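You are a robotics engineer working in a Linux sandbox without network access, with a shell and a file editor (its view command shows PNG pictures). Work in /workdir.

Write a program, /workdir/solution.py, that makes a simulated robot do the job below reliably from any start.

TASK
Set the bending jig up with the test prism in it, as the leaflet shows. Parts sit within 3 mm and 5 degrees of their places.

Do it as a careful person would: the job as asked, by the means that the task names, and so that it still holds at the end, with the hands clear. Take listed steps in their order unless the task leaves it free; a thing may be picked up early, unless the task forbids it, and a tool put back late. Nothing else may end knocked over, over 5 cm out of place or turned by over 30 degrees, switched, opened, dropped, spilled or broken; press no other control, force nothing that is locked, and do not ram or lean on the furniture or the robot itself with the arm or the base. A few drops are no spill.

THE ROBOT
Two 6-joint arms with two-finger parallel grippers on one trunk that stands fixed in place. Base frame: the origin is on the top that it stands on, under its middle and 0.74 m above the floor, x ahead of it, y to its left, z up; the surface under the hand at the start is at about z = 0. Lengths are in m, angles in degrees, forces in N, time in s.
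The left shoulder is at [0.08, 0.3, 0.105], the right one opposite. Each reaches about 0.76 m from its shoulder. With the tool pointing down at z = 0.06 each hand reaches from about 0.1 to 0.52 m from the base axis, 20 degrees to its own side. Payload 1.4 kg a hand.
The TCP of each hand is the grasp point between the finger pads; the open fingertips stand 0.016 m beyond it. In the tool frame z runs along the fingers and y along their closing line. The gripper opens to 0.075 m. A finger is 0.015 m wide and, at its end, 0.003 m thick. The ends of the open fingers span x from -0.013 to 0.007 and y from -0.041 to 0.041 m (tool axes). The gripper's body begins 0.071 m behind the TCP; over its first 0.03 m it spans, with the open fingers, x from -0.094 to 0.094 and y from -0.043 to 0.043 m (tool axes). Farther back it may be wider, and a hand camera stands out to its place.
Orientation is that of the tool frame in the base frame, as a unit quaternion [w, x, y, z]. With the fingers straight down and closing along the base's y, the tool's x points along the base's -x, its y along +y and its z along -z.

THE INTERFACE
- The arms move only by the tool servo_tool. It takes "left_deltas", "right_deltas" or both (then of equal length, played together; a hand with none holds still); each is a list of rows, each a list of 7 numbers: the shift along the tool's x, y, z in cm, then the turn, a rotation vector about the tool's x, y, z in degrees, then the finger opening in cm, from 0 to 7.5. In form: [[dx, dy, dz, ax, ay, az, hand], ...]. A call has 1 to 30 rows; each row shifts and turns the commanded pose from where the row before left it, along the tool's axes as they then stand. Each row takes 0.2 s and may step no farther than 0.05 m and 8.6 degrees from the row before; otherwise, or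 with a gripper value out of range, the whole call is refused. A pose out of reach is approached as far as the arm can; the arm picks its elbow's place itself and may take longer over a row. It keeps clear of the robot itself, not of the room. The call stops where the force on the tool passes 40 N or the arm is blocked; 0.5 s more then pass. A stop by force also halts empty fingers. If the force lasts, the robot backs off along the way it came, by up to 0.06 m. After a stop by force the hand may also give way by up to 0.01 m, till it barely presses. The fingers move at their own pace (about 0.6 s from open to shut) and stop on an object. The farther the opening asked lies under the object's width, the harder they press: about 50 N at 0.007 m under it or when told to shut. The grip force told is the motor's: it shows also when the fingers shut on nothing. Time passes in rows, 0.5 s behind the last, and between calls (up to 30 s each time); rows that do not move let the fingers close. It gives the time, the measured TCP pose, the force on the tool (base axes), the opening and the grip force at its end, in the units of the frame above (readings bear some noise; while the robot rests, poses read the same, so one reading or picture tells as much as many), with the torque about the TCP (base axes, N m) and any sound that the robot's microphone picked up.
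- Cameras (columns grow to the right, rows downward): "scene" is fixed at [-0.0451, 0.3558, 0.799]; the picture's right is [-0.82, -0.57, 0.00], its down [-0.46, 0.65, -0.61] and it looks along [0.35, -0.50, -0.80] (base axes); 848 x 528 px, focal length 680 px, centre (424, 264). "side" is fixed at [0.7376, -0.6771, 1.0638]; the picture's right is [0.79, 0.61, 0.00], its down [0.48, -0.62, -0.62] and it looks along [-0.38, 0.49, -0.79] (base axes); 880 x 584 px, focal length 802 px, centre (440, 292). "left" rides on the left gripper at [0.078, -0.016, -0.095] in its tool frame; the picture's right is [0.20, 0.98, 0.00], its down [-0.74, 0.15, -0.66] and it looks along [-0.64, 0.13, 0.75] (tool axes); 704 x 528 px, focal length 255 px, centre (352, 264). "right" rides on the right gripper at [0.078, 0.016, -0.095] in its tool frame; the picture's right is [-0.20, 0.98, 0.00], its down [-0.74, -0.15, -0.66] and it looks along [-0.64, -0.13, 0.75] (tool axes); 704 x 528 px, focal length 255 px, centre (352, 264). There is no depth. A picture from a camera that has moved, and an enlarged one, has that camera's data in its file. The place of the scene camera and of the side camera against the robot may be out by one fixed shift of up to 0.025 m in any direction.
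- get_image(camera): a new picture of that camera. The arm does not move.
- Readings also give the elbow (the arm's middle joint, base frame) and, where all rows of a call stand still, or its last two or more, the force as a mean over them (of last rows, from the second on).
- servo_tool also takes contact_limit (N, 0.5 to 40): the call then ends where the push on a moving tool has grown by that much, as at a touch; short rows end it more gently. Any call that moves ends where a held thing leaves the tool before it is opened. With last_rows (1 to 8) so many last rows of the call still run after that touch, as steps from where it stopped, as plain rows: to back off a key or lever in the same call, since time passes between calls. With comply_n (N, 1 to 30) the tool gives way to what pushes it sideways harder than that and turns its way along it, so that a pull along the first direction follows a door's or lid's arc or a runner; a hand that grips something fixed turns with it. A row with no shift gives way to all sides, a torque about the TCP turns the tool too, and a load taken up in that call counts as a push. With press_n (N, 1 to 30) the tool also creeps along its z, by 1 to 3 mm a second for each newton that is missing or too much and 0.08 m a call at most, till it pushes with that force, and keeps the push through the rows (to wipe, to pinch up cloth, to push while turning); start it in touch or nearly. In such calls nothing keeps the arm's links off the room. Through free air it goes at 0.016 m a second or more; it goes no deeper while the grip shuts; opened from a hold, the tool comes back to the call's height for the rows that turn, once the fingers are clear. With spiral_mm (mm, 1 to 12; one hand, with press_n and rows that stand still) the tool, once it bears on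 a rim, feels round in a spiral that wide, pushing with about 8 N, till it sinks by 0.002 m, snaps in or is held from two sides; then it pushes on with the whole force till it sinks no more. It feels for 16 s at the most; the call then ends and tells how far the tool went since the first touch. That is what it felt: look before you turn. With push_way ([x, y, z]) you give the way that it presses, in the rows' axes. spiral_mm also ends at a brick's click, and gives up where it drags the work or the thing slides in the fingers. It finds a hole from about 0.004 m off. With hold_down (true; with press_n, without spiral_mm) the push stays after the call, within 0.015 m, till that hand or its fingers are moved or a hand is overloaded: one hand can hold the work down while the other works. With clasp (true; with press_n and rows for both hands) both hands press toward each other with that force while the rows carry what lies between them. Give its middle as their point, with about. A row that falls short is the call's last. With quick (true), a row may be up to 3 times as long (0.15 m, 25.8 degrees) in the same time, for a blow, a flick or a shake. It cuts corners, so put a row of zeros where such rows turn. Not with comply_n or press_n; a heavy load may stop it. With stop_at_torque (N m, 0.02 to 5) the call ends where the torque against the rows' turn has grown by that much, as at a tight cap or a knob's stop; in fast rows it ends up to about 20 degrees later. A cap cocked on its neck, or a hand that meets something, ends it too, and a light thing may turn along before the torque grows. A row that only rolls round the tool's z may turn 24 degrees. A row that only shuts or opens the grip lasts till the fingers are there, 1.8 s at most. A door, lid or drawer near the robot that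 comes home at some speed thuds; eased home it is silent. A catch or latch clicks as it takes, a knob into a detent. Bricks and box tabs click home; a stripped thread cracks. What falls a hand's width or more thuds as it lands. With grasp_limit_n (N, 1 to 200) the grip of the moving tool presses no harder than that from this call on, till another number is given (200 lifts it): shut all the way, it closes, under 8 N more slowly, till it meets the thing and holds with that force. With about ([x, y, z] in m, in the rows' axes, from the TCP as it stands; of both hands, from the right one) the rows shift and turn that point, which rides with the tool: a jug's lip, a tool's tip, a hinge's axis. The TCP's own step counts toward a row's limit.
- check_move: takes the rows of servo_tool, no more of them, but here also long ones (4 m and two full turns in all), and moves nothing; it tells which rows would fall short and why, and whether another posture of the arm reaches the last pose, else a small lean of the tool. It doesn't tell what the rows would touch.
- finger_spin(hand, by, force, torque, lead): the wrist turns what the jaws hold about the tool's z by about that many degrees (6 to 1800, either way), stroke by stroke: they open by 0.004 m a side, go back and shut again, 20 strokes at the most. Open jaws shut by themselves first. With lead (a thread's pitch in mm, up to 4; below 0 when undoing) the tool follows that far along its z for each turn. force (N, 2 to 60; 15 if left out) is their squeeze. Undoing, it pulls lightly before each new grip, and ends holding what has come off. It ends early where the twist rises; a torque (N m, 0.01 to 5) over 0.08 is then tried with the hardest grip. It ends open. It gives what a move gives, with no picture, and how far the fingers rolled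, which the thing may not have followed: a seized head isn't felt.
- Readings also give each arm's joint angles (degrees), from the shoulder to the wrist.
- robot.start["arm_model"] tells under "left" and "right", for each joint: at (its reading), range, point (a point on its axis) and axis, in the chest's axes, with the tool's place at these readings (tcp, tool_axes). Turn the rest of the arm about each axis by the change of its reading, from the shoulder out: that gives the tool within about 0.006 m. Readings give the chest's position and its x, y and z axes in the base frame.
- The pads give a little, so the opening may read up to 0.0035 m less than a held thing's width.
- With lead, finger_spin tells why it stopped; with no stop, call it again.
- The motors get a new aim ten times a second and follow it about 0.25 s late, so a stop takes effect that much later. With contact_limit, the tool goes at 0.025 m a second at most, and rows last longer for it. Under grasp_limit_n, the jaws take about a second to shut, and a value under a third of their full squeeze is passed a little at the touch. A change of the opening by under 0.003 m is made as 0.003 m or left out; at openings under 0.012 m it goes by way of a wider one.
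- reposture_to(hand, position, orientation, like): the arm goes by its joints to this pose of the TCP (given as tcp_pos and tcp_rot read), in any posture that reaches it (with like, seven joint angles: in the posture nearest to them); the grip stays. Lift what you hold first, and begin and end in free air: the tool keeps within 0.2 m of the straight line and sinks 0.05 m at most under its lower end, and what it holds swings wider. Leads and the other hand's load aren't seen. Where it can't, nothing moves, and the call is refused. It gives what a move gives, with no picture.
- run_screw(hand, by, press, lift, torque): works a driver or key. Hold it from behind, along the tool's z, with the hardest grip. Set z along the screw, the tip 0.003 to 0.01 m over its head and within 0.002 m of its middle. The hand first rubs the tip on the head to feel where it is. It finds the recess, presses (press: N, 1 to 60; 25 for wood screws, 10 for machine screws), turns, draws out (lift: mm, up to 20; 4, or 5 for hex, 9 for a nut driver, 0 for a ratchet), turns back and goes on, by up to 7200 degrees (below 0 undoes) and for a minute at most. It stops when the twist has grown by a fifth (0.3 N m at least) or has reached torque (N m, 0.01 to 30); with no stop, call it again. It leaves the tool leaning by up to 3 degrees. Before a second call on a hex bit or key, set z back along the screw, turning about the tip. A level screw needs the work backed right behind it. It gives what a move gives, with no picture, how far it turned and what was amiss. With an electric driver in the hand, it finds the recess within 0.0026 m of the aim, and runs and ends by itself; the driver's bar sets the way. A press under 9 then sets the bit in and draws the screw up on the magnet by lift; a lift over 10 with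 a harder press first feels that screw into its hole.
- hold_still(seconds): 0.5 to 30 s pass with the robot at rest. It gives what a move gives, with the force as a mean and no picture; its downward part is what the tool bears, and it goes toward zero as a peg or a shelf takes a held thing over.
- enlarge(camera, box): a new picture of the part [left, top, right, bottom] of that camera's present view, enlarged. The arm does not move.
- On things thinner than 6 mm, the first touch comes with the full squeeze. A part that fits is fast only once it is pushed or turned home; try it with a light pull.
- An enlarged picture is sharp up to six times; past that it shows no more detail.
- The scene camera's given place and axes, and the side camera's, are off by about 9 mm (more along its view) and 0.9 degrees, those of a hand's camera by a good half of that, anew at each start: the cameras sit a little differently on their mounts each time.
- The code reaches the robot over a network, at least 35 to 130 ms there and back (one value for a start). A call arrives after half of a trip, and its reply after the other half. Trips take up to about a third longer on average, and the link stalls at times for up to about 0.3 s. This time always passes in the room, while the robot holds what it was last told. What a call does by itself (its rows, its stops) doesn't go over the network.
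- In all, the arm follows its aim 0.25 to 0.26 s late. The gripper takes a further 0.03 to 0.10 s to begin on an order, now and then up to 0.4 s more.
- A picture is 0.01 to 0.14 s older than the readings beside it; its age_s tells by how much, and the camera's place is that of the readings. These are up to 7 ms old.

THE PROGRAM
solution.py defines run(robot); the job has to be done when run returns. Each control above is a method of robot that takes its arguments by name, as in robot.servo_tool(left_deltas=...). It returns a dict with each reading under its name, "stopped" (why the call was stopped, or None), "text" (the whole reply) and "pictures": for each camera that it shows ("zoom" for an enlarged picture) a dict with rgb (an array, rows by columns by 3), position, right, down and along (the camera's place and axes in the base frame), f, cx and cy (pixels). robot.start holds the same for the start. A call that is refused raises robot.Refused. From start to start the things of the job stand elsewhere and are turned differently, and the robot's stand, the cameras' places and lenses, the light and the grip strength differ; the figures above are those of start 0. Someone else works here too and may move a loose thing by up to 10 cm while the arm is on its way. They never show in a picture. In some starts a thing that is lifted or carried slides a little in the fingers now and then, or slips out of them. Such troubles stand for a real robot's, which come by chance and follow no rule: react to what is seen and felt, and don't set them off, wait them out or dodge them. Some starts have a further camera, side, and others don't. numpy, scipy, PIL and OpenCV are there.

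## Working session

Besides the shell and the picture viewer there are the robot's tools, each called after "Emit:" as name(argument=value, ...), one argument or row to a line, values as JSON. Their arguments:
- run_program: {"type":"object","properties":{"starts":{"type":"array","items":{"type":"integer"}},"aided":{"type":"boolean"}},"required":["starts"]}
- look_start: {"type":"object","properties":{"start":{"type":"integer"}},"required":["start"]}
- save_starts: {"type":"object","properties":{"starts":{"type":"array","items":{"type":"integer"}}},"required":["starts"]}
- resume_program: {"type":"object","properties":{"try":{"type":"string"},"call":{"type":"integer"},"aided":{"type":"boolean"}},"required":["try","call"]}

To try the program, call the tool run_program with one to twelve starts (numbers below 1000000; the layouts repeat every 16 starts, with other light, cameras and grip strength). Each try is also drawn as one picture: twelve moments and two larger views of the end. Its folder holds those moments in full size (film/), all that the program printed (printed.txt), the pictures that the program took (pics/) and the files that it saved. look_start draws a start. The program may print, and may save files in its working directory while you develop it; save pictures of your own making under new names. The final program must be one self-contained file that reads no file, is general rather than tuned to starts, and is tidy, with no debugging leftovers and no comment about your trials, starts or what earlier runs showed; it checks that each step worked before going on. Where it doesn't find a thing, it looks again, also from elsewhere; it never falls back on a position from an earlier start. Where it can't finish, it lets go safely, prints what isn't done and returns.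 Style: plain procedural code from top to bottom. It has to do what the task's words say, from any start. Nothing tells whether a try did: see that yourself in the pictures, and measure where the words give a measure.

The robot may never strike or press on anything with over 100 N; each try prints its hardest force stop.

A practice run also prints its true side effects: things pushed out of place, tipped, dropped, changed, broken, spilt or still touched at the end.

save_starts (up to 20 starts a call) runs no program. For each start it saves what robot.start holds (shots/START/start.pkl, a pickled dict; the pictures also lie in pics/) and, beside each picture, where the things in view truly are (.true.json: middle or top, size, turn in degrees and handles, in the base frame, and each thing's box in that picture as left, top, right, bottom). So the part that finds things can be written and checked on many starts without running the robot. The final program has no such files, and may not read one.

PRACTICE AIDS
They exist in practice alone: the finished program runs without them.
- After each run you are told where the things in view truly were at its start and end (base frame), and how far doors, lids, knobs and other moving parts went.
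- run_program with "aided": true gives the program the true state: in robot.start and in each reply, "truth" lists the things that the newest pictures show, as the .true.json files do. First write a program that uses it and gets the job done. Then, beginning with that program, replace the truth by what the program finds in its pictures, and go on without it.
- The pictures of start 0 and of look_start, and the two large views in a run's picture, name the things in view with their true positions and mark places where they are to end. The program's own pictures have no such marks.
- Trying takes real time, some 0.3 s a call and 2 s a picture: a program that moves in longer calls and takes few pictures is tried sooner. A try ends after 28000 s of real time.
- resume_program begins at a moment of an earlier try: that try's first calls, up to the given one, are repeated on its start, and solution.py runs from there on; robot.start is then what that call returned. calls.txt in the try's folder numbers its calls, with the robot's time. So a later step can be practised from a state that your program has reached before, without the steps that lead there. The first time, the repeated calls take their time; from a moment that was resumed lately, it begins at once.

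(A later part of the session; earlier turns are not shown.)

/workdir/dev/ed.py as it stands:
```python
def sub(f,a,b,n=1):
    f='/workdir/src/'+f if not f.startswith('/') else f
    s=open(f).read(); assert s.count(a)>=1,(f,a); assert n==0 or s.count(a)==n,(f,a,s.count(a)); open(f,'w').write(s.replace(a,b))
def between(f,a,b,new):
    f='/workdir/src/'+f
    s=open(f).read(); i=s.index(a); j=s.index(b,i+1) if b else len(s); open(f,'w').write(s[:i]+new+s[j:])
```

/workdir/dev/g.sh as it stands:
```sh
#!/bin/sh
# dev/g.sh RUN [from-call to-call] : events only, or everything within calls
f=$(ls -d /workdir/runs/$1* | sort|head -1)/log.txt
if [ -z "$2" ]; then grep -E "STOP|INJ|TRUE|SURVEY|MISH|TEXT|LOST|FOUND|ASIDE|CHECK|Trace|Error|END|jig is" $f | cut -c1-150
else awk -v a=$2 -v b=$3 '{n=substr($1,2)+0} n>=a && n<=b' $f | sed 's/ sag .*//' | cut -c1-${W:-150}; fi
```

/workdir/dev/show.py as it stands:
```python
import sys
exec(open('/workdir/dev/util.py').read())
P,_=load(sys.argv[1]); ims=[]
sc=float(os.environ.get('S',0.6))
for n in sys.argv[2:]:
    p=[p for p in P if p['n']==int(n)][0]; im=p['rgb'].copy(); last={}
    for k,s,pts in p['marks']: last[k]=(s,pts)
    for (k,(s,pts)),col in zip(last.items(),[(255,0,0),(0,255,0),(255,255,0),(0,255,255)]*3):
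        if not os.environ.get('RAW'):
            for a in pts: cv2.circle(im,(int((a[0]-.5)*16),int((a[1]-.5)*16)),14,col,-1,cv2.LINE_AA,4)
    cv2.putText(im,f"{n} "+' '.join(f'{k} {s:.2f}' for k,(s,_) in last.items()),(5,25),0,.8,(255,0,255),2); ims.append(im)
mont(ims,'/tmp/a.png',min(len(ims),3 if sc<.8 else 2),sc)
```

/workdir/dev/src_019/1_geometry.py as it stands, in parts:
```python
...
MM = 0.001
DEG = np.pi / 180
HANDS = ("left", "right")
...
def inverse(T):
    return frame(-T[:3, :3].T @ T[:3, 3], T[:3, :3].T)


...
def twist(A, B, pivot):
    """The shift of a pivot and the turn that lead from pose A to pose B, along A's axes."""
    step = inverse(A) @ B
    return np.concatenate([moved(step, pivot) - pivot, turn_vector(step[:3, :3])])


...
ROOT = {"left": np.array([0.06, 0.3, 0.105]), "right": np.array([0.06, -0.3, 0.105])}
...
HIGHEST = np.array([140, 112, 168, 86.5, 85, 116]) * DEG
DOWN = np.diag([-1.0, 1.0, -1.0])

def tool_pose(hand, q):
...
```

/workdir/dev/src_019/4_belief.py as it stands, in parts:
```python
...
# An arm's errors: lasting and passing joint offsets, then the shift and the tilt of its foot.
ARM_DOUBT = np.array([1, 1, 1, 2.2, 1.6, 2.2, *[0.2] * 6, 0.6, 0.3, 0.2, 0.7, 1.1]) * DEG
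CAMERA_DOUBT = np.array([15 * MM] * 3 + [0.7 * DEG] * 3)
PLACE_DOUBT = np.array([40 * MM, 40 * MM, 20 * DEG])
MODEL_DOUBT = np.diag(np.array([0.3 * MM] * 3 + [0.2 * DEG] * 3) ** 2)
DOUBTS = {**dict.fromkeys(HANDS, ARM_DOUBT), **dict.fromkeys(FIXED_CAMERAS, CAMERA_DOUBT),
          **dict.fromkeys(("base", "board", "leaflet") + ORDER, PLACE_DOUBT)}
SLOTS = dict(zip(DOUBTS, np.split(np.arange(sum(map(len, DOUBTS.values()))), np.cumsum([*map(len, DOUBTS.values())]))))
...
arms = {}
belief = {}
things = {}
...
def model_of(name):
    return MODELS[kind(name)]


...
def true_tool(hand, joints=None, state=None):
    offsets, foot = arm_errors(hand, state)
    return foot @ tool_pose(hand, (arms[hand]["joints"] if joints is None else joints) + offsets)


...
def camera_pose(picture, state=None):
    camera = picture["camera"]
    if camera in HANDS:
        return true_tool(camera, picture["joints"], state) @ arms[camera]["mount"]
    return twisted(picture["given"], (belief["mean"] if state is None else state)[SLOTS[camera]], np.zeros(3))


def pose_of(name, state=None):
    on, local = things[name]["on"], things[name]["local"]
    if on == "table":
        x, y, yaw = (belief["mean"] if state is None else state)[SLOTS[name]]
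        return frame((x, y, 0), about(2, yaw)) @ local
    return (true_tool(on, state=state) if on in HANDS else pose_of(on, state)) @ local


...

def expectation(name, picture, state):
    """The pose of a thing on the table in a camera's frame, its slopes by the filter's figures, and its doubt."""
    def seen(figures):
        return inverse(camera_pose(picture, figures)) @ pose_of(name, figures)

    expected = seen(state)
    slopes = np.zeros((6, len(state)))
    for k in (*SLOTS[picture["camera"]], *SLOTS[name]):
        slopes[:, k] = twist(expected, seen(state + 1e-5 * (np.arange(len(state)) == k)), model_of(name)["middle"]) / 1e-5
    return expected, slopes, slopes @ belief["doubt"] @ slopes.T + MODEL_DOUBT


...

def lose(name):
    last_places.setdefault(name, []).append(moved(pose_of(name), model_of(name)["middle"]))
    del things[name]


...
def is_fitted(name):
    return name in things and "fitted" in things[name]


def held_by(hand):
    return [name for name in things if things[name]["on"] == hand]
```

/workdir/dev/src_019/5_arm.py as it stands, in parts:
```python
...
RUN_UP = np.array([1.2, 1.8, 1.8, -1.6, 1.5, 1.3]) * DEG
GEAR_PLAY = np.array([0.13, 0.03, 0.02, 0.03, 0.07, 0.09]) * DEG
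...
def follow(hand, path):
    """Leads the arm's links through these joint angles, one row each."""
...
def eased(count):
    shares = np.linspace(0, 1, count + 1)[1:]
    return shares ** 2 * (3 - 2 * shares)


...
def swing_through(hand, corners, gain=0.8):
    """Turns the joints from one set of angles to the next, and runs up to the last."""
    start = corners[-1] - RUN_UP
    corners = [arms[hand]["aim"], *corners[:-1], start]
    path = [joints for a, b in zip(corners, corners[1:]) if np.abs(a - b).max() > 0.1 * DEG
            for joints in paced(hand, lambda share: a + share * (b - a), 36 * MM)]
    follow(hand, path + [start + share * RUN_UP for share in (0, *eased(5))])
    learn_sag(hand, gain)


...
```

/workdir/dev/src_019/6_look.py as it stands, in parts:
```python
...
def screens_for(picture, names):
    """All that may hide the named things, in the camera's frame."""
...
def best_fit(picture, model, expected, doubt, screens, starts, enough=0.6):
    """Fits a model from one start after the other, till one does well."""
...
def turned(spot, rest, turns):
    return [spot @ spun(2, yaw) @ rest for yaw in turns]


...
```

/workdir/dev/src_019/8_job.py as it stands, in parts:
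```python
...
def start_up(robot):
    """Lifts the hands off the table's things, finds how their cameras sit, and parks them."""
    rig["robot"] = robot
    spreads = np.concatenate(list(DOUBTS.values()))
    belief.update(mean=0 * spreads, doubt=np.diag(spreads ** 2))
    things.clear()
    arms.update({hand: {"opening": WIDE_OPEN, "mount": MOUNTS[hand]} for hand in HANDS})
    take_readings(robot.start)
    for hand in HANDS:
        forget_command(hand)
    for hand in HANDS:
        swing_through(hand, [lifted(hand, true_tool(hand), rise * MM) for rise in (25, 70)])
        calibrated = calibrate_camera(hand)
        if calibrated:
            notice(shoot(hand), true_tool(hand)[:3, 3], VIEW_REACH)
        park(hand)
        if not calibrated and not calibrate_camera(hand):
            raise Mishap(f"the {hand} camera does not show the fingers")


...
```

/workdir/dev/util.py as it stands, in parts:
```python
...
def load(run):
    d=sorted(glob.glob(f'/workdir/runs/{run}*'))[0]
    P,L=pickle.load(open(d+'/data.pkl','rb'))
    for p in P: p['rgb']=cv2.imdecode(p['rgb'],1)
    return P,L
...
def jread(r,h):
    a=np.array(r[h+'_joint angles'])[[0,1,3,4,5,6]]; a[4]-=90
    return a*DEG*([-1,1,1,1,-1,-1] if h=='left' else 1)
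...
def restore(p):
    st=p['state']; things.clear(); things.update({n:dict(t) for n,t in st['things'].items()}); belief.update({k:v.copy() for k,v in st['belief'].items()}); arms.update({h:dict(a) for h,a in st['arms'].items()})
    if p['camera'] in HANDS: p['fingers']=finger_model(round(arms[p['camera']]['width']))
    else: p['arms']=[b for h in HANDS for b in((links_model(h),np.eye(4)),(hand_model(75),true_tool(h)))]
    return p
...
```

```bash
cd /workdir; cat > /tmp/d.py <<'EOF'
exec(open('/workdir/dev/util.py').read())
for f in sorted(glob.glob('shots/*/start.pkl')):
    s=pickle.load(open(f,'rb')); 
    if f.split('/')[1] in('100','0','4','20'): print(f,s['chest position'],[(tool_pose(h,jread(s,h))[:3,3]-s[h+'_tcp_pos'])/MM for h in HANDS])
for s in range(100,112):
    P,_=load(f'019_start{s}')
    for p in ([p for p in P if 'roller 1' in p['state']['things']][0],P[-1]):
        m=p['state']['belief']['mean']
        print(s,*[f"{(m[SLOTS[h]][:6]/DEG).round(1)} {(m[SLOTS[h]][12:15]/MM).round()} {(m[SLOTS[h]][15:]/DEG).round(1)}" for h in HANDS],(m[SLOTS['base']][:2]/MM).round())
EOF
python3 /tmp/d.py
```

```text
shots/0/start.pkl [0.0, -0.0, 0.105] [array([-0.1 , -0.06,  0.23]), array([-0.28, -0.23, -0.07])]
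shots/100/start.pkl [-0.0, -0.0001, 0.1051] [array([-0.36,  0.06,  0.  ]), array([ 0.13,  0.11, -0.02])]
shots/4/start.pkl [0.0, 0.0001, 0.1049] [array([-0.02,  0.05, -0.03]), array([ 0.13, -0.07, -0.02])]
100 [ 7.6  1.4 -3.5  6.7  4.8  6. ] [ 38. -26. -12.] [ 2.3 -0.8] [ 1.2 -2.5  8.7 -6.5 -2.8 -1.2] [ 55. -16.  26.] [-1.6 -0.6] [530. 110.]
100 [ 0.   1.3 -1.2  5.7 -0.2  0.2] [56.  8. -6.] [-0.2 -0.8] [-0.2  0.3  0.5 -0.9 -1.7 -2.9] [41.  2.  2.] [-0.1 -0.4] [529. 112.]
101 [0.1 0.2 0.4 1.5 3.3 2.6] [ 5.  2. -0.] [ 0.1 -0.5] [ 0.4  0.5 -0.  -0.6 -0.2  2.1] [-5. -4.  1.] [-0.1 -0.3] [240. -72.]
101 [ 0.8  0.6 -0.3  1.3  3.7  3.2] [ 1.  3. -1.] [ 0.4 -0.3] [-0.   0.7  0.4 -1.  -0.6  1.8] [-4. -5.  1.] [-0.1 -0.9] [242. -73.]
102 [0.  0.7 0.2 2.2 1.3 2.3] [ 9. -1.  1.] [ 0.1 -0.7] [ 0.3  0.6 -0.  -0.7  0.9 -2.2] [-4. -1.  1.] [-0.2 -1. ] [405.  -5.]
102 [ 0.   1.2 -0.1  2.2  1.3  2.4] [ 8. -1.  0.] [ 0.1 -0.9] [ 0.4  1.1 -0.2 -0.8  1.  -2.1] [-5. -1.  0.] [-0.1 -1.2] [405.  -5.]
103 [ 0.4  0.6  0.1 -0.3 -0.5 -2.4] [-9.  0. -0.] [ 0.4 -1. ] [ 0.3  0.4 -0.2 -3.3 -0.8  5. ] [-16.  -1.  -2.] [-0.4 -1.1] [203. -13.]
103 [ 0.4  0.6  0.1 -0.3 -0.5 -2.4] [-8. -0. -0.] [ 0.4 -1. ] [-0.   0.9 -0.  -3.8 -1.   4.7] [-17.  -2.  -0.] [-0.3 -1.3] [204. -13.]
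104 [ 0.2 -0.1 -0.2 -2.4  0.8  0.5] [-12.   2.  -0.] [-0.  -0.2] [0.6 0.7 0.2 0.3 0.6 2.3] [ 4. -2.  3.] [-0.5 -1.1] [449. 121.]
104 [ 0.5  0.9 -0.5 -2.4  1.   0.7] [-15.   1.   2.] [ 0.2 -0.7] [0.5 1.  0.  0.3 0.5 2.1] [ 3. -2.  0.] [-0.3 -1.2] [449. 121.]
105 [-5.4 -0.4  5.3 -7.  -4.8 -2.6] [15.  9.  9.] [-2.4 -0.8] [ 1.3  1.1 -0.1  1.  -0.5 -1.5] [16. -9.  1.] [ 0.1 -0.3] [332. -77.]
105 [-1.4  0.6 -0.4 -4.3 -3.2  0.8] [-17.  -2.   2.] [-0.4 -0.1] [ 1.   0.7 -0.3  1.9 -0.9 -1.8] [13. -9. -2.] [-0.  -0.6] [326. -80.]
106 [ 0.3  0.2 -0.1 -0.8  3.4 -3.7] [-6.  3. -0.] [ 0.2 -0.6] [-0.6  0.3  0.6  2.6 -0.  -0.6] [ 7. -2. -1.] [ 0.1 -0.5] [ 394. -102.]
106 [ 0.3  1.3 -1.8 -0.3  3.5 -3.7] [-8.  5. -1.] [ 0.3 -0.6] [-0.6  0.6  0.4  2.6 -0.1 -0.5] [ 8. -4. -1.] [ 0.  -0.7] [ 395. -103.]
107 [-0.1  0.2 -0.2 -2.2 -1.1  0. ] [-8. -2. -0.] [ 0.4 -0.7] [-0.4  0.2  0.1  0.9 -0.4  1. ] [ 5.  0. -1.] [-0.1 -0.6] [258.  97.]
107 [-0.5  1.  -0.6 -2.3 -1.4 -0.4] [-9. -0.  1.] [ 0.2 -0.7] [-0.2  0.4  0.1  0.6 -0.3  1.1] [ 5. -1. -0.] [-0.1 -0.7] [259.  97.]
108 [ 1.  -0.2 -0.1 -1.5  4.1 -2.9] [-1.  5. -0.] [ 0.4 -0.4] [ 0.4  1.1 -0.1 -0.5 -0.4 -3. ] [ 8. -0.  2.] [-0.3 -1.1] [285.  -9.]
108 [ 1.5  1.   0.1 -2.4  4.4 -2.4] [-5.  5.  2.] [ 0.1 -1. ] [ 0.5  1.   0.  -0.7 -0.2 -2.9] [ 8. -1.  1.] [-0.2 -1. ] [285. -11.]
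109 [ 0.6  0.1  0.3  0.5 -0.6 -3.2] [19.  6.  0.] [ 0.2 -0.4] [-2.   0.3  0.6  3.3 -1.2 -3.2] [41. 13. -1.] [-0.6 -1.1] [240.  48.]
109 [ 0.5  0.2  0.2  0.7 -0.3 -3.3] [16.  4. -2.] [ 0.1 -0.7] [ 1.   0.9 -0.6  4.9  0.1 -0.2] [39.  0. -7.] [ 0.1 -1.2] [231.  40.]
110 [-0.6 -0.1 -0.  -1.7 -2.  -2.7] [-3.  0.  0.] [ 0.3 -0.4] [-0.1  0.4 -0.1 -0.4 -0.4  2.9] [ 2. -2.  0.] [-0.1 -0.7] [361.  38.]
110 [-0.6  0.4  0.  -2.2 -2.1 -2.6] [-4.  1.  2.] [ 0.1 -0.5] [-0.2  0.7 -0.1 -0.5 -0.6  2.7] [ 2. -2. -0.] [-0.2 -0.9] [362.  38.]
111 [-0.1  0.2  0.2  0.8 -0.8  0.6] [-2.  5. -0.] [ 0.1 -0.6] [-0.6  0.9  0.3  2.2 -1.2 -1.6] [4. 5. 1.] [-0.4 -0.8] [246.  80.]
111 [-0.8  0.4  0.   1.  -1.2 -0.3] [-4.  7. -1.] [-0.1 -0.8] [-0.6  0.8  0.1  2.6 -1.1 -1.7] [ 1.  7. -1.] [-0.2 -0.9] [242.  81.]
```

```bash
cd /workdir; python3 dev/show.py 019_start100 2 3 8; for s in 105 109; do echo == $s; W=125 dev/g.sh 019_start$s 0 30 | grep "fit #" | awk '{k=$4 $7; a[k]=$0; if(!(k in o)){o[k]=++n; ord[n]=k}} END{for(i=1;i<=n;i++)print a[ord[i]]}' | head -24; done
```

```text
== 105
[2 3s]   fit #1 left f581 fingers s=0.91 sh=0.94 chi=2 [-0.8  0.9  2.5] [ 0.2 -0.4 -0.2]
[4 3s]   fit #3 left f255 leaflet s=0.65 sh=0.31 chi=0 [-10.7  -5.6   3.6] [0.  0.3 0.6]
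[4 3s]   fit #2 left f255 crosshead s=0.71 sh=1.00 chi=9 [ -7.2  -5.6 -11.5] [ 2.2 -1.   0.8]
[9 21s]   fit #5 right f584 fingers s=0.93 sh=0.90 chi=2 [ 0.5 -3.2 -3.8] [ 0.2 -0.3 -0.1]
[16 34s]   fit #10 scene f587 leaflet s=0.71 sh=0.89 chi=19 [ 40.2 -81.7  -8.5] [  0.7   1.  -11. ]
[16 34s]   fit #10 scene f587 base s=0.80 sh=1.00 chi=1 [ 2.5 -2.9 -1.4] [-1.3  0.   1.8]
[16 34s]   fit #10 scene f587 board s=0.78 sh=0.80 chi=1 [ 4.1 -1.7  2.4] [-0.5 -1.1 -2.8]
[16 34s]   fit #10 scene f587 prism s=0.83 sh=0.52 chi=0 [ 3.   1.6 -0.8] [-0.6  0.1  1.6]
[18 34s]   fit #12 side f802 leaflet s=0.75 sh=0.78 chi=3 [ 21.  -24.3  -2.9] [ 1.3 -0.7 -3.3]
[18 34s]   fit #12 side f802 base s=0.77 sh=0.90 chi=2 [10.6 -1.2 -1.7] [0.5 0.8 0.8]
[18 34s]   fit #12 side f802 board s=0.64 sh=0.52 chi=6 [-1.8  5.1 -5.2] [-1.5  2.7  1.3]
[19 34s]   fit #13 side f4004 pad s=0.86 sh=0.85 chi=1 [ 1.3 -2.6 -0.2] [-1.5 -0.8 -2.7]
[22 58s]   fit #14 left f255 base s=0.74 sh=0.97 chi=30 [-25.6   4.3 -17.5] [ 0.   6.5 10.8]
[22 58s]   fit #14 left f255 leaflet s=0.73 sh=0.63 chi=4 [11.3 -6.   4.1] [-0.4  0.8 -2.1]
[24 66s]   fit #15 left f255 base s=0.72 sh=1.00 chi=1 [ 2.   1.1 -2.9] [0.6 0.1 1.1]
[24 66s]   fit #15 left f255 leaflet s=0.85 sh=0.58 chi=1 [ 1.8 -2.9  0.1] [ 0.4 -0.9 -0.7]
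[29 86s]   fit #16 right f255 base s=0.80 sh=0.98 chi=5 [-1.7 21.6  3.4] [ 1.1 -1.2 -4.7]
== 109
[2 3s]   fit #1 left f581 fingers s=0.87 sh=0.91 chi=1 [-1.5 -2.4 -1.9] [ 0.1 -0.1  0.2]
[3 3s]   fit #2 left f255 leaflet s=0.78 sh=0.61 chi=0 [-0.4 -0.2  3.4] [0.  0.  0.3]
[4 3s]   fit #2 left f255 prism s=0.88 sh=1.00 chi=1 [ 2.2 -0.1 -5.1] [ 0.1 -0.6 -1.7]
[5 3s]   fit #4 left f743 pad s=0.87 sh=1.00 chi=0 [-0.9 -0.8 -0.3] [ 0.4 -0.   1.4]
[9 20s]   fit #5 right f584 fingers s=0.92 sh=0.96 chi=5 [-4.8 -4.5  7.2] [-0.4  0.1 -0. ]
[10 20s]   fit #6 right f255 leaflet s=0.61 sh=0.49 chi=8 [-27.   40.8  -1.2] [-1.8 -0.8  5.2]
[13 32s]   fit #7 scene f725 leaflet s=0.64 sh=0.98 chi=1 [ 5.   3.7 -1.2] [ 0.6 -1.2 -1.9]
[13 32s]   fit #7 scene f725 base s=0.76 sh=1.00 chi=3 [-16.4 -17.7 -22.7] [ 0.2  0.1 -0.9]
[13 32s]   fit #7 scene f725 board s=0.75 sh=1.00 chi=0 [-1.2 -2.7  0.5] [ 0.2 -0.  -2.5]
[13 32s]   fit #7 scene f725 crosshead s=0.76 sh=1.00 chi=1 [-0.9  1.2 -2.3] [ 1.  -0.5 -1.2]
[14 32s]   fit #8 side f802 leaflet s=0.83 sh=1.00 chi=1 [ 15.2 -12.7 -10.2] [-0. -0. -1.]
[14 32s]   fit #8 side f802 base s=0.75 sh=1.00 chi=3 [-5.4  9.8 -0.5] [-0.2 -0.4  0.4]
[14 32s]   fit #8 side f802 board s=0.74 sh=1.00 chi=1 [-0.7  0.7  2.1] [ 0.1 -0.   0.4]
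[17 55s]   fit #9 left f255 base s=0.82 sh=0.99 chi=1 [ 4.4 -4.1  3.9] [-0.5  0.   1.2]
[17 55s]   fit #9 left f255 leaflet s=0.80 sh=0.45 chi=1 [-2.9  0.   0.9] [-0.3  0.1 -0.5]
[19 62s]   fit #10 left f255 base s=0.82 sh=0.96 chi=0 [-1.2 -0.6  0.7] [ 0.4 -0.  -0. ]
[19 62s]   fit #10 left f255 leaflet s=0.87 sh=0.57 chi=3 [5.7 0.2 1.2] [ 0.1 -0.4 -1.2]
[24 82s]   fit #11 right f255 base s=0.80 sh=0.95 chi=38 [-43.5  12.   12.8] [ 5.9  0.2 -1.6]
[26 89s]   fit #12 right f255 base s=0.80 sh=1.00 chi=3 [ 2.1  7.3 -0.8] [-0.2  1.1 -0.3]
[26 89s]   fit #12 right f255 leaflet s=0.92 sh=0.35 chi=2 [ 2.8 -6.6 -2.4] [0.2 0.2 0.4]
[29 97s]   fit #13 right f255 board s=0.73 sh=1.00 chi=8 [  7.1 -14.6   7.2] [0.5 0.9 0.4]
[29 97s]   fit #13 right f255 leaflet s=0.65 sh=0.57 chi=0 [ 1.5 -0.7  0.2] [-0.4 -0.6  0.7]
```

View /tmp/a.png

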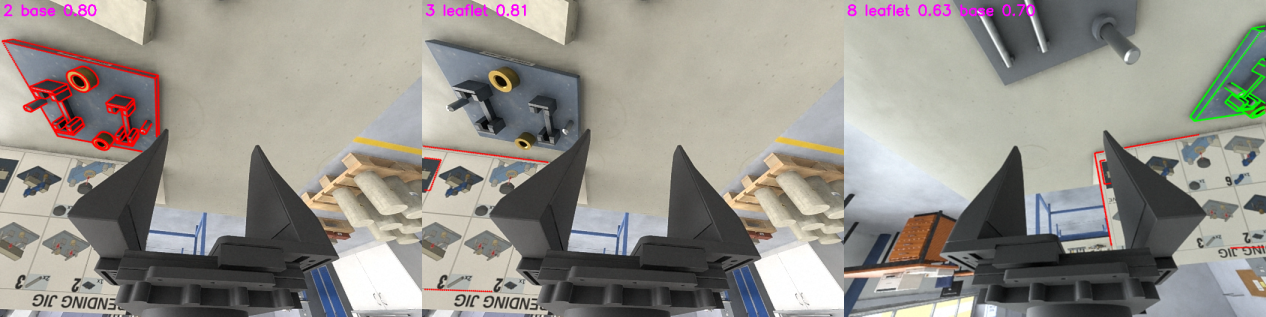

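```bash
cd /workdir; W=110 dev/g.sh 019_start104 44 90 | grep -vE "fit #.*base|cand"  | awk '!/fit #/ || (k=$4)!=last {print} {if(/fit #/)last=$4}'; echo; W=110 dev/g.sh 019_start106 198 222 | grep -vE "fit #|cand"
```

```text
[44 121s]   swing r z=75 err [-0.6 -0.7  4. ] 0.4 F [3. 0. 2.] w=8.4
[45 121s]   fit #23 right f418 roller s=0.82 sh=0.76 chi=0 [-0.3  0.   0. ] [ 0.1 -0.6  0. ]
[45 121s]   SEAT roller 1 [ 0.4 -1.1 34.7] [ 0.7 -0.5 -0.2]
[46 124s]   swing r z=65 err [-0.9 -0.1 -2.4] 0.3 F [-2. -2.  1.] w=8.4
[47 127s]   swing r z=65 err [-1.1  1.  -1.2] 0.3 F [-0. -0.  0.] w=8.4
[48 129s]   swing r z=65 err [-0.4  1.7  1.7] 0.4 F [-0. -0.  1.] w=8.4
[49 131s]   swing r z=65 err [-0.8  0.2 -1.1] 0.2 F [-6. -6. -0.] w=8.4
[50 131s]   fit #24 right f382 roller s=0.83 sh=0.76 chi=0 [-0.   0.1 -0.5] [0.1 0.1 0. ]
[50 131s]   SEAT roller 1 [ 1.2 -1.3 22.1] [-0.1 -0.2 -0.3]
[51 135s]   swing r z=65 err [-0.1 -1.3 -1.1] 0.2 F [-2. -3.  0.] w=8.4
[52 137s]   swing r z=65 err [-0.2 -0.4 -1.6] 0.1 F [-4. -6. -0.] w=8.4
[53 137s]   fit #25 right f381 roller s=0.80 sh=0.76 chi=0 [-0.   0.  -0.3] [0.1 0.1 0. ]
[53 137s]   SEAT roller 1 [-1.2 -0.5 21.1] [-0.2 -0.   0. ]
[54 141s]   swing r z=65 err [-0.9  1.9  3.6] 0.4 F [ 0. -0.  3.] w=8.4
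[55 143s]   swing r z=65 err [-1.3  0.7  0.5] 0.2 F [5. 2. 3.] w=8.4
[56 146s]   swing r z=65 err [0.9 1.7 0.9] 0.2 F [4. 2. 3.] w=8.4
[57 148s]   swing r z=65 err [ 0.5 -0.4  0.6] 0.0 F [-1. -1.  2.] w=8.4
[58 148s]   fit #26 right f386 roller s=0.82 sh=0.76 chi=0 [-0.   0.  -0.2] [0. 0. 0.]
[58 148s]   SEAT roller 1 [ 2.6 -0.7 23.9] [-0.  -0.  -0.2]
[59 151s]   swing r z=65 err [ 1.7 -1.6  0.8] 0.2 F [1. 1. 2.] w=8.4
[60 154s]   swing r z=65 err [ 1.  -1.2 -2.5] 0.2 F [0. 0. 2.] w=8.4
[61 156s]   swing r z=65 err [ 0.7 -0.2 -0.7] 0.2 F [ 0. -1.  2.] w=8.4
[62 156s]   fit #27 right f383 roller s=0.80 sh=0.76 chi=0 [-0.  -0.  -0.2] [ 0.  0. -0.]
[62 156s]   SEAT roller 1 [-1.6  0.4 22.2] [ 0.  -0.1  0.1]
[63 160s]   swing r z=65 err [-1.6  0.8 -2.3] 0.3 F [-3. -3.  0.] w=8.4
[64 162s]   swing r z=65 err [-1.   0.8 -2.7] 0.3 F [-7. -7. -2.] w=8.4
[65 164s]   swing r z=65 err [-0.1  1.5  3.8] 0.3 F [-1. -2.  0.] w=8.4
[66 167s]   swing r z=65 err [-1.2 -0.1  0.8] 0.2 F [1. 1. 2.] w=8.4
[67 169s]   swing r z=65 err [ 0.3 -0.1  0.3] 0.1 F [2. 1. 2.] w=8.4
[68 169s]   fit #28 right f385 roller s=0.82 sh=0.76 chi=0 [0.1 0.  0.1] [0. 0. 0.]
[68 169s]   SEAT roller 1 [ 2.7 -0.4 22.8] [-0.  -0.  -0.3]
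[69 173s]   swing r z=65 err [ 1.6 -1.5 -0.9] 0.3 F [2. 1. 2.] w=8.4
[70 175s]   swing r z=65 err [-0.3 -0.1 -2.3] 0.4 F [-8. -9. -2.] w=8.4
[70 175s] MISHAP the roller 1 can't be lined up with its seat
[71 176s]   shift r z=75 err [-0.9 -0.7 -5.9] 0.6 F [-4. -5. -3.] w=8.4
[71 176s] PLAN roller 1 ('right', 1.02, [40, 47, 64, 30, -12, -14], [3.0, 0.0, 6.0], 0)
[72 180s]   swing r z=74 err [-1.4  0.5  0.4] 0.4 F [2. 1. 2.] w=8.4
[73 180s]   fit #29 right f407 roller s=0.82 sh=0.76 chi=0 [-0.  -0.1  0.1] [-0.  -0.1 -0. ]
[73 180s]   SEAT roller 1 [-1.4 -0.2 32.5] [ 0.1 -0.1  0.5]
[74 183s]   swing r z=65 err [-0.3  0.6  3.7] 0.3 F [3. 2. 2.] w=8.4
[75 183s]   fit #30 right f393 roller s=0.80 sh=0.76 chi=0 [0. 0. 0.] [ 0. -0.  0.]
[75 183s]   SEAT roller 1 [-0.5  0.3 26.5] [ 0.3 -0.1 -0.1]
[76 186s]   shift r z=60 err [-0.1  0.3  1.6] 0.2 F [ 1. -0.  2.] w=8.4
[77 187s]   shift r z=54 err [0.6 1.  4. ] 0.2 F [-5. -4.  2.] w=8.4
[78 188s]   shift r z=50 err [0.3 0.8 7.3] 0.3 F [3. 2. 6.] w=8.4
[79 188s]   fit #31 right f367 roller s=0.79 sh=0.70 chi=0 [ 0.  -0.   0.1] [-0.   0.1 -0. ]
[79 188s]   SEAT roller 1 [-0.7  1.5 15.7] [ 0.2 -0.1 -0.2]
[79 188s] MISHAP the roller 1 does not go home
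[80 191s]   shift r z=71 err [ 0.1 -0.6 -4.5] 0.7 F [-2. -2. -2.] w=8.4
[80 191s] PLAN roller 1 ('right', 1.02, [40, 47, 64, 30, -12, -14], [3.0, 0.0, 7.0], 0)
[81 194s]   swing r z=74 err [0.6 1.3 1.2] 0.3 F [-0. -1.  2.] w=8.4
[82 194s]   fit #32 right f408 roller s=0.82 sh=0.76 chi=0 [ 0.  -0.   0.1] [ 0. -0. -0.]
[82 194s]   SEAT roller 1 [ 0.7  1.1 32.8] [ 0.1  0.  -0.4]
[83 198s]   swing r z=65 err [-0.  -0.5 -2.5] 0.3 F [-4. -4. -0.] w=8.4
[84 198s]   fit #33 right f379 roller s=0.82 sh=0.76 chi=0 [-0.   0.  -0.3] [ 0.1 -0.1  0. ]
[84 198s]   SEAT roller 1 [-0.1 -0.3 20.9] [-0.1  0.  -0.1]
[85 200s]   shift r z=56 err [-0.8 -1.1 -3.2] 0.7 F [2. 1. 3.] w=8.4
[86 202s]   shift r z=44 err [-0.4 -0.6  3.9] 0.6 F [4. 2. 6.] w=8.4
[87 203s]   shift r z=40 err [-0.8 -0.7  6.8] 0.5 F [4. 2. 7.] w=8.4
[88 204s]   shift r z=39 err [-0.9 -0.8  8.5] 0.3 F [3. 1. 7.] w=8.4
[89 204s]   fit #34 right f374 roller s=0.95 sh=0.19 chi=0 [ 0.  -0.  -0.1] [ 0.  -0.3 -0. ]
[89 204s]   SEAT roller 1 [-0.5 -0.6  5.3] [ 0.8  0.  -0.2]
[90 206s]   shift r z=35 err [-1.3 -1.  12. ] 0.5 F [ 1. -0.  8.] w=8.4

[199 429s]   swing l z=163 err [-1.6 -0.2  2.1] 0.2 F [ 3. -4.  2.] w=32.3
[200 429s]   SEAT pad [ 0.5  2.6 31.5] [ 0.1 -0.2  0.3]
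[201 433s]   swing l z=145 err [-1.5  0.7  2.5] 0.1 F [-3.  2. -1.] w=32.3
[202 435s]   swing l z=145 err [0.6 1.6 0.4] 0.2 F [ 3. -3.  2.] w=32.3
[203 438s]   swing l z=145 err [ 1.   0.5 -3.2] 0.3 F [-5.  6. -4.] w=32.3
[204 440s]   swing l z=145 err [ 0.8  0.9 -2.5] 0.3 F [-8.  9. -7.] w=32.3
[205 442s]   swing l z=145 err [1.6 1.2 1.4] 0.4 F [ 1. -4.  2.] w=32.3
[206 442s]   SEAT pad [-0.9 -0.9 16.5] [-0.4  0.3 -0. ]
[207 446s]   swing l z=145 err [0.1 0.2 0.5] 0.3 F [-3.  3. -2.] w=32.3
[208 446s]   SEAT pad [ 0.5 -0.7 14.6] [-0.3  0.1  0. ]
[209 449s]   shift l z=139 err [-0.3  0.2  4.3] 0.2 F [ 7. -8.  5.] w=32.3
[210 449s]   SEAT pad [ 1.2 -1.2 12.5] [-0.1 -0.  -0. ]
[210 449s] MISHAP the pad does not go home
[211 452s]   shift l z=149 err [-0.2 -0.7  1.7] 0.5 F [-7.  8. -8.] w=32.3
[211 452s] PLAN pad ('left', 0.64, [-49, 42, 48, 60, 1, 10], [7.0, 0.0, 19.0], 0)
[212 455s]   swing l z=163 err [0.3 1.4 0.5] 0.1 F [ 4. -5.  4.] w=32.3
[213 455s]   SEAT pad [ 0.6  1.4 31.8] [-0.1  0.   0.1]
[214 458s]   swing l z=145 err [ 0.3 -1.   2.3] 0.4 F [-0.  0.  0.] w=32.3
[215 461s]   swing l z=145 err [-1.7 -0.9 -2.4] 0.5 F [-5.  4. -3.] w=32.3
[216 463s]   swing l z=145 err [ 0.4 -0.3 -0.3] 0.3 F [ 1. -2.  1.] w=32.3
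[217 463s]   SEAT pad [ 0.2 -2.1 14.8] [ 0.2  0.4 -0.1]
[218 468s]   swing l z=145 err [0.6 0.  1. ] 0.3 F [-4.  4. -1.] w=32.3
[219 468s]   SEAT pad [-1.4  0.8 14.6] [0.  0.1 0.2]
[220 472s]   swing l z=145 err [-0.9 -0.5  0.6] 0.2 F [ 3. -4.  3.] w=32.3
[221 474s]   swing l z=145 err [-0.5 -0.6  2.7] 0.3 F [ 2. -4.  3.] w=32.3
[222 474s]   SEAT pad [ 0.8 -1.4 16.8] [-0.   0.1  0.1]
```

```bash
cd /workdir; W=110 dev/g.sh 019_start104 44 90 | grep -E "fit #.*base|cand|SEAT"; python3 dev/show.py 019_start104 26 27 34
```

```text
[45 121s]   fit #23 right f418 base s=0.76 sh=0.70 chi=2 [0.1 0.2 2.1] [-0.2  0.1 -0.2]
[45 121s]   fit #23 right f418 base s=0.76 sh=0.70 chi=0 [0.1 0.2 2.1] [-0.2  0.1 -0.2]
[45 121s]   SEAT roller 1 [ 0.4 -1.1 34.7] [ 0.7 -0.5 -0.2]
[50 131s]   fit #24 right f382 base s=0.76 sh=0.73 chi=6 [-2.3  0.3 -0.1] [-0.1  0.1  0.3]
[50 131s]   fit #24 right f382 base s=0.76 sh=0.73 chi=1 [-2.3  0.3 -0.1] [-0.1  0.1  0.3]
[50 131s]   SEAT roller 1 [ 1.2 -1.3 22.1] [-0.1 -0.2 -0.3]
[53 137s]   fit #25 right f381 base s=0.75 sh=0.72 chi=6 [ 1.5 -0.2  0.4] [ 0.   0.  -0.1]
[53 137s]   fit #25 right f381 base s=0.75 sh=0.72 chi=0 [ 1.5 -0.2  0.5] [ 0.   0.  -0.1]
[53 137s]   SEAT roller 1 [-1.2 -0.5 21.1] [-0.2 -0.   0. ]
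[58 148s]   fit #26 right f386 base s=0.76 sh=0.71 chi=5 [-2.3  0.4 -0.1] [-0.1  0.1  0.2]
[58 148s]   fit #26 right f386 base s=0.76 sh=0.71 chi=1 [-2.3  0.4 -0.1] [-0.1  0.1  0.2]
[58 148s]   SEAT roller 1 [ 2.6 -0.7 23.9] [-0.  -0.  -0.2]
[62 156s]   fit #27 right f383 base s=0.76 sh=0.71 chi=8 [ 2.5 -0.3  0.2] [ 0.  -0.  -0.1]
[62 156s]   fit #27 right f383 base s=0.76 sh=0.71 chi=1 [ 2.5 -0.3  0.2] [ 0.  -0.  -0.1]
[62 156s]   SEAT roller 1 [-1.6  0.4 22.2] [ 0.  -0.1  0.1]
[68 169s]   fit #28 right f385 base s=0.77 sh=0.71 chi=5 [-2.6  0.4  0.6] [0.  0.2 0.2]
[68 169s]   fit #28 right f385 base s=0.77 sh=0.71 chi=1 [-2.6  0.4  0.6] [0.  0.2 0.2]
[68 169s]   SEAT roller 1 [ 2.7 -0.4 22.8] [-0.  -0.  -0.3]
[73 180s]   fit #29 right f407 base s=0.75 sh=0.70 chi=0 [ 0.  -0.  -0.1] [-0.1  0.1 -0.1]
[73 180s]   fit #29 right f407 base s=0.75 sh=0.70 chi=0 [ 0.  -0.  -0.1] [-0.1  0.1 -0.1]
[73 180s]   SEAT roller 1 [-1.4 -0.2 32.5] [ 0.1 -0.1  0.5]
[75 183s]   fit #30 right f393 base s=0.76 sh=0.70 chi=0 [-0.1 -0.   0.2] [ 0.  -0.   0.1]
[75 183s]   fit #30 right f393 base s=0.76 sh=0.70 chi=0 [-0.1 -0.1  0.2] [ 0.  -0.   0.1]
[75 183s]   SEAT roller 1 [-0.5  0.3 26.5] [ 0.3 -0.1 -0.1]
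[79 188s]   fit #31 right f367 base s=0.76 sh=0.72 chi=2 [ 0.9 -0.1 -0.8] [-0.1  0.  -0. ]
[79 188s]   fit #31 right f367 base s=0.76 sh=0.72 chi=0 [ 0.9 -0.1 -0.8] [-0.1  0.  -0. ]
[79 188s]   SEAT roller 1 [-0.7  1.5 15.7] [ 0.2 -0.1 -0.2]
[82 194s]   fit #32 right f408 base s=0.76 sh=0.68 chi=1 [-1.   0.4  0.4] [0. 0. 0.]
[82 194s]   fit #32 right f408 base s=0.76 sh=0.68 chi=0 [-1.   0.4  0.4] [ 0.  0. -0.]
[82 194s]   SEAT roller 1 [ 0.7  1.1 32.8] [ 0.1  0.  -0.4]
[84 198s]   fit #33 right f379 base s=0.76 sh=0.72 chi=1 [ 0.1 -0.5 -0.2] [-0.2  0.  -0. ]
[84 198s]   fit #33 right f379 base s=0.77 sh=0.72 chi=0 [ 0.1 -0.5 -0.2] [-0.2  0.  -0. ]
[84 198s]   SEAT roller 1 [-0.1 -0.3 20.9] [-0.1  0.  -0.1]
[89 204s]   fit #34 right f374 base s=0.77 sh=0.73 chi=1 [ 0.4  0.  -0.5] [ 0.  -0.   0.1]
[89 204s]   fit #34 right f374 base s=0.77 sh=0.73 chi=0 [ 0.4  0.  -0.5] [ 0.  -0.   0.1]
[89 204s]   SEAT roller 1 [-0.5 -0.6  5.3] [ 0.8  0.  -0.2]
```

View /tmp/a.png

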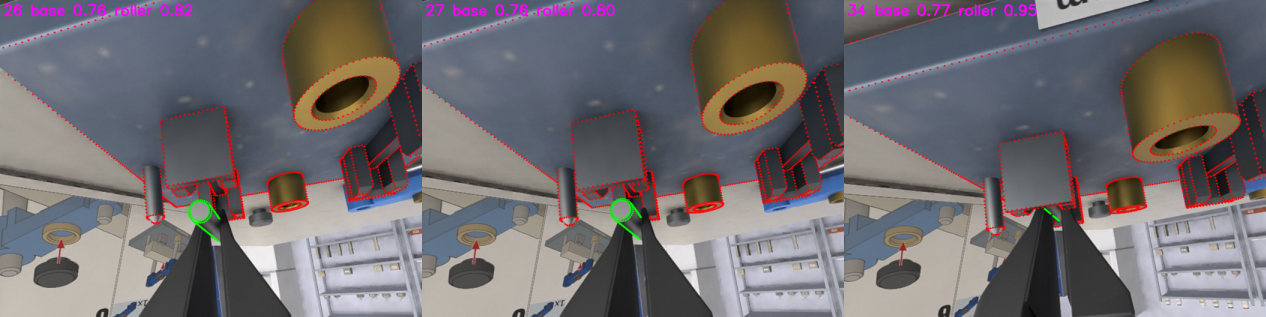

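```bash
cd /workdir; cat > /tmp/d.py <<'EOF'
exec(open('/workdir/dev/util.py').read())
import sys
rows=[]
for s in map(int,sys.argv[2:]):
    P,_=load(f'019_start{s}'); prev=None
    for p in P:
        if p['camera'] not in HANDS or not any(m[0]=='base' for m in p['marks']) or 'roller 1' not in p['state']['things']: prev=None; continue
        restore(p); h=p['camera']
        if not held_by(h): prev=None; continue
        riders=["prism"] if is_fitted("prism") else []
        model={**model_of('base'),"riders":[(model_of(o),things[o]["local"]) for o in riders]}
        e,_,d=expectation('base',p,belief['mean']); r=best_fit(p,model,e,d+100*MODEL_DOUBT,screens_for(p,['base',*riders]),[e],1)
        if r['score']<0.6: prev=None; continue
        tool=inverse(r['pose'])@inverse(arms[h]['mount'])   # tool in base frame
        cur=dict(tool=tool,m=arms[h]['motors'],j=arms[h]['joints'],way=arms[h]['way'],h=h)
        if prev and prev['h']==h and np.abs(cur['m']-prev['m']).max()<7*DEG:
            A=true_tool(h,prev['m']); B=true_tool(h,cur['m'])
            pred=(inverse(A)@B); meas=inverse(prev['tool'])@tool
            dp=A[:3,:3]@(meas[:3,3]-pred[:3,3]); pan=cur['m'][0]; rad=np.linalg.norm((B[:3,3]-ROOT[h])[:2])
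            lat=dp@[-np.sin(pan),np.cos(pan),0]; out=dp@[np.cos(pan),np.sin(pan),0]
            rows.append([s,lat/MM,out/MM,dp[2]/MM,((cur['j']-cur['m'])-(prev['j']-prev['m']))[0]*rad/MM,-(cur['way']-prev['way'])[0]*0.13*DEG*rad/MM,float((cur['way']==np.sign(RUN_UP)).all() and (prev['way']==np.sign(RUN_UP)).all()),(cur['m']-prev['m'])[0]*rad/MM])
        prev=cur
np.save(sys.argv[1],np.array(rows))
EOF
(python3 /tmp/d.py /tmp/r1.npy 100 101 102 103 104 105 & python3 /tmp/d.py /tmp/r2.npy 106 107 108 109 110 111; wait); python3 - <<'EOF'
import numpy as np
np.set_printoptions(precision=2,suppress=True)
R=np.vstack([np.load('/tmp/r1.npy'),np.load('/tmp/r2.npy')])
for tag,m in (('both run-up',R[:,6]==1),('other',R[:,6]==0)):
    r=R[m]; print(tag,len(r),'rms lat by motors',r[:,1].std().round(2),'by net-change model',(r[:,1]-r[:,4]).std().round(2),'by way model',(r[:,1]-r[:,5]).std().round(2),'slope',np.polyfit(r[:,4],r[:,1],1),'out',r[:,2].std().round(2),'z',r[:,3].std().round(2))
    print(np.linalg.lstsq(r[:,[4,5,7]],r[:,1],rcond=None)[0])
print(R[(R[:,0]==104)][:12])
EOF
```

```text
both run-up 177 rms lat by motors 0.23 by net-change model 1.23 by way model 0.23 slope [-0.02  0.01] out 0.28 z 0.37
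[-0.01  0.    0.01]
other 12 rms lat by motors 0.46 by net-change model 0.53 by way model 0.46 slope [0.44 0.61] out 0.13 z 0.32
[1.34 0.   1.28]
[[104.    -0.16  -0.05   0.5    1.91  -0.     1.    -0.87]
 [104.    -0.07   0.1   -0.12  -1.91  -0.     1.     2.76]
 [104.     0.1    0.09  -0.11   2.64  -0.     1.    -4.85]
 [104.     0.06  -0.24  -0.08  -2.64  -0.     1.     5.18]
 [104.    -0.15   0.12  -0.17   2.64  -0.     1.    -5.04]
 [104.    -0.02  -0.11  -0.21  -0.12  -0.     1.     3.17]
 [104.     0.04   0.04   0.37  -0.12  -0.     1.     0.12]
 [104.     0.35  -0.2    0.36  -0.76  -0.     1.     0.76]
 [104.    -0.25   0.13  -0.09   1.    -0.     1.    -2.1 ]
 [104.     0.01   0.24  -0.15  -0.41  -0.     1.     0.41]
 [104.     0.02  -0.26   0.58  -0.69  -0.     1.     0.69]
 [104.     0.01  -0.09   0.15   0.12  -0.     1.    -0.12]]
```

```bash
cd /workdir; cat > /tmp/e.py <<'EOF'
exec(open('/workdir/dev/ed.py').read())
sub('5_arm.py','''    follow(hand, path + [start + share * RUN_UP for share in (0, *eased(5))])
''','''    follow(hand, path + [start + share * RUN_UP for share in (0, *eased(5))])
    arms[hand]["joints"] = arms[hand]["motors"] - np.sign(RUN_UP) * GEAR_PLAY
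''')
sub('4_belief.py','''ARM_DOUBT = np.array([1, 1, 1, 2.2, 1.6, 2.2, *[0.2] * 6, 0.6, 0.3, 0.2, 0.7, 1.1]) * DEG
''','''ARM_DOUBT = np.concatenate([np.array([1, 1, 1, 2.6, 2.2, 2.6] + [0.2] * 6) * DEG, [25 * MM] * 3, [0.7 * DEG, 1.1 * DEG]])
TCP_DOUBT = 5 * MM
''')
between('4_belief.py','def expectation(','def lose(','''def slopes_of(pose_at, state, slots, pivot):
    """A pose that depends on the filter's figures, and the slopes of its twist by some of them."""
    pose, slopes = pose_at(state), np.zeros((6, len(state)))
    for k in slots:
        slopes[:, k] = twist(pose, pose_at(state + 1e-5 * (np.arange(len(state)) == k)), pivot) / 1e-5
    return pose, slopes


def start_belief():
    """At first it is only known that each TCP lies close to where it is read, however the hand is turned."""
    spreads = np.concatenate(list(DOUBTS.values()))
    belief.update(mean=0 * spreads, doubt=np.diag(spreads ** 2))
    for hand in HANDS:
        slopes = slopes_of(lambda state: true_tool(hand, USUAL_JOINTS, state), belief["mean"], SLOTS[hand], np.zeros(3))[1][:3]
        shared = slopes @ belief["doubt"]
        belief["doubt"] -= shared.T @ np.linalg.solve(shared @ slopes.T + TCP_DOUBT ** 2 * np.eye(3), shared)


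def expectation(name, picture, state):
    """The pose of a thing on the table in a camera's frame, its slopes by the filter's figures, and its doubt."""
    expected, slopes = slopes_of(lambda figures: inverse(camera_pose(picture, figures)) @ pose_of(name, figures),
                                 state, (*SLOTS[picture["camera"]], *SLOTS[name]), model_of(name)["middle"])
    return expected, slopes, slopes @ belief["doubt"] @ slopes.T + MODEL_DOUBT


def learn(name, picture, result):
    """Takes the fit of a thing on the table into the filter; a surprise makes the filter less sure.

    The leaflet is mostly seen in part only, so it teaches nothing about the arms and the cameras.
    """
    state = belief["mean"]
    expected, _, doubt = expectation(name, picture, state)
    news = twist(expected, result["pose"], model_of(name)["middle"])
    noise = result["doubt"] + MODEL_DOUBT * (100 if name == "leaflet" else 1)
    surprise = np.clip(news @ np.linalg.solve(doubt + result["doubt"], news) / 14, 1, 4) ** 0.5
    widening = np.ones(len(state))
    widening[SLOTS[name]] = surprise
    widening[SLOTS[picture["camera"]]] = 1 if name == "leaflet" else surprise
    belief["doubt"] = belief["doubt"] * np.outer(widening, widening)
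    taught = np.isin(np.arange(len(state)), SLOTS[name]) | (name != "leaflet")
    for _ in range(3):
        expected, slopes, doubt = expectation(name, picture, state)
        gain = taught[:, None] * belief["doubt"] @ slopes.T @ np.linalg.inv(doubt - MODEL_DOUBT + noise - result["doubt"])
        news = twist(expected, result["pose"], model_of(name)["middle"]) + slopes @ (state - belief["mean"])
        state = belief["mean"] + gain @ news
    left = np.eye(len(state)) - gain @ slopes
    belief.update(mean=state, doubt=left @ belief["doubt"] @ left.T + gain @ noise @ gain.T)


''')
sub('1_geometry.py','''DOWN = np.diag''','''USUAL_JOINTS = np.array([0, 25, 75, 81, 0, 0]) * DEG
DOWN = np.diag''')
sub('8_job.py','''    spreads = np.concatenate(list(DOUBTS.values()))
    belief.update(mean=0 * spreads, doubt=np.diag(spreads ** 2))
    things.clear()
''','''    start_belief()
    things.clear()
''')
EOF
python3 /tmp/e.py; grep -n "widening\|gain" src/4_belief.py
```

```text
117:    widening = np.ones(len(state))
118:    widening[SLOTS[name]] = surprise
119:    widening[SLOTS[picture["camera"]]] = 1 if name == "leaflet" else surprise
120:    belief["doubt"] = belief["doubt"] * np.outer(widening, widening)
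124:        gain = taught[:, None] * belief["doubt"] @ slopes.T @ np.linalg.inv(doubt - MODEL_DOUBT + noise - result["doubt"])
126:        state = belief["mean"] + gain @ news
127:    left = np.eye(len(state)) - gain @ slopes
128:    belief.update(mean=state, doubt=left @ belief["doubt"] @ left.T + gain @ noise @ gain.T)
```

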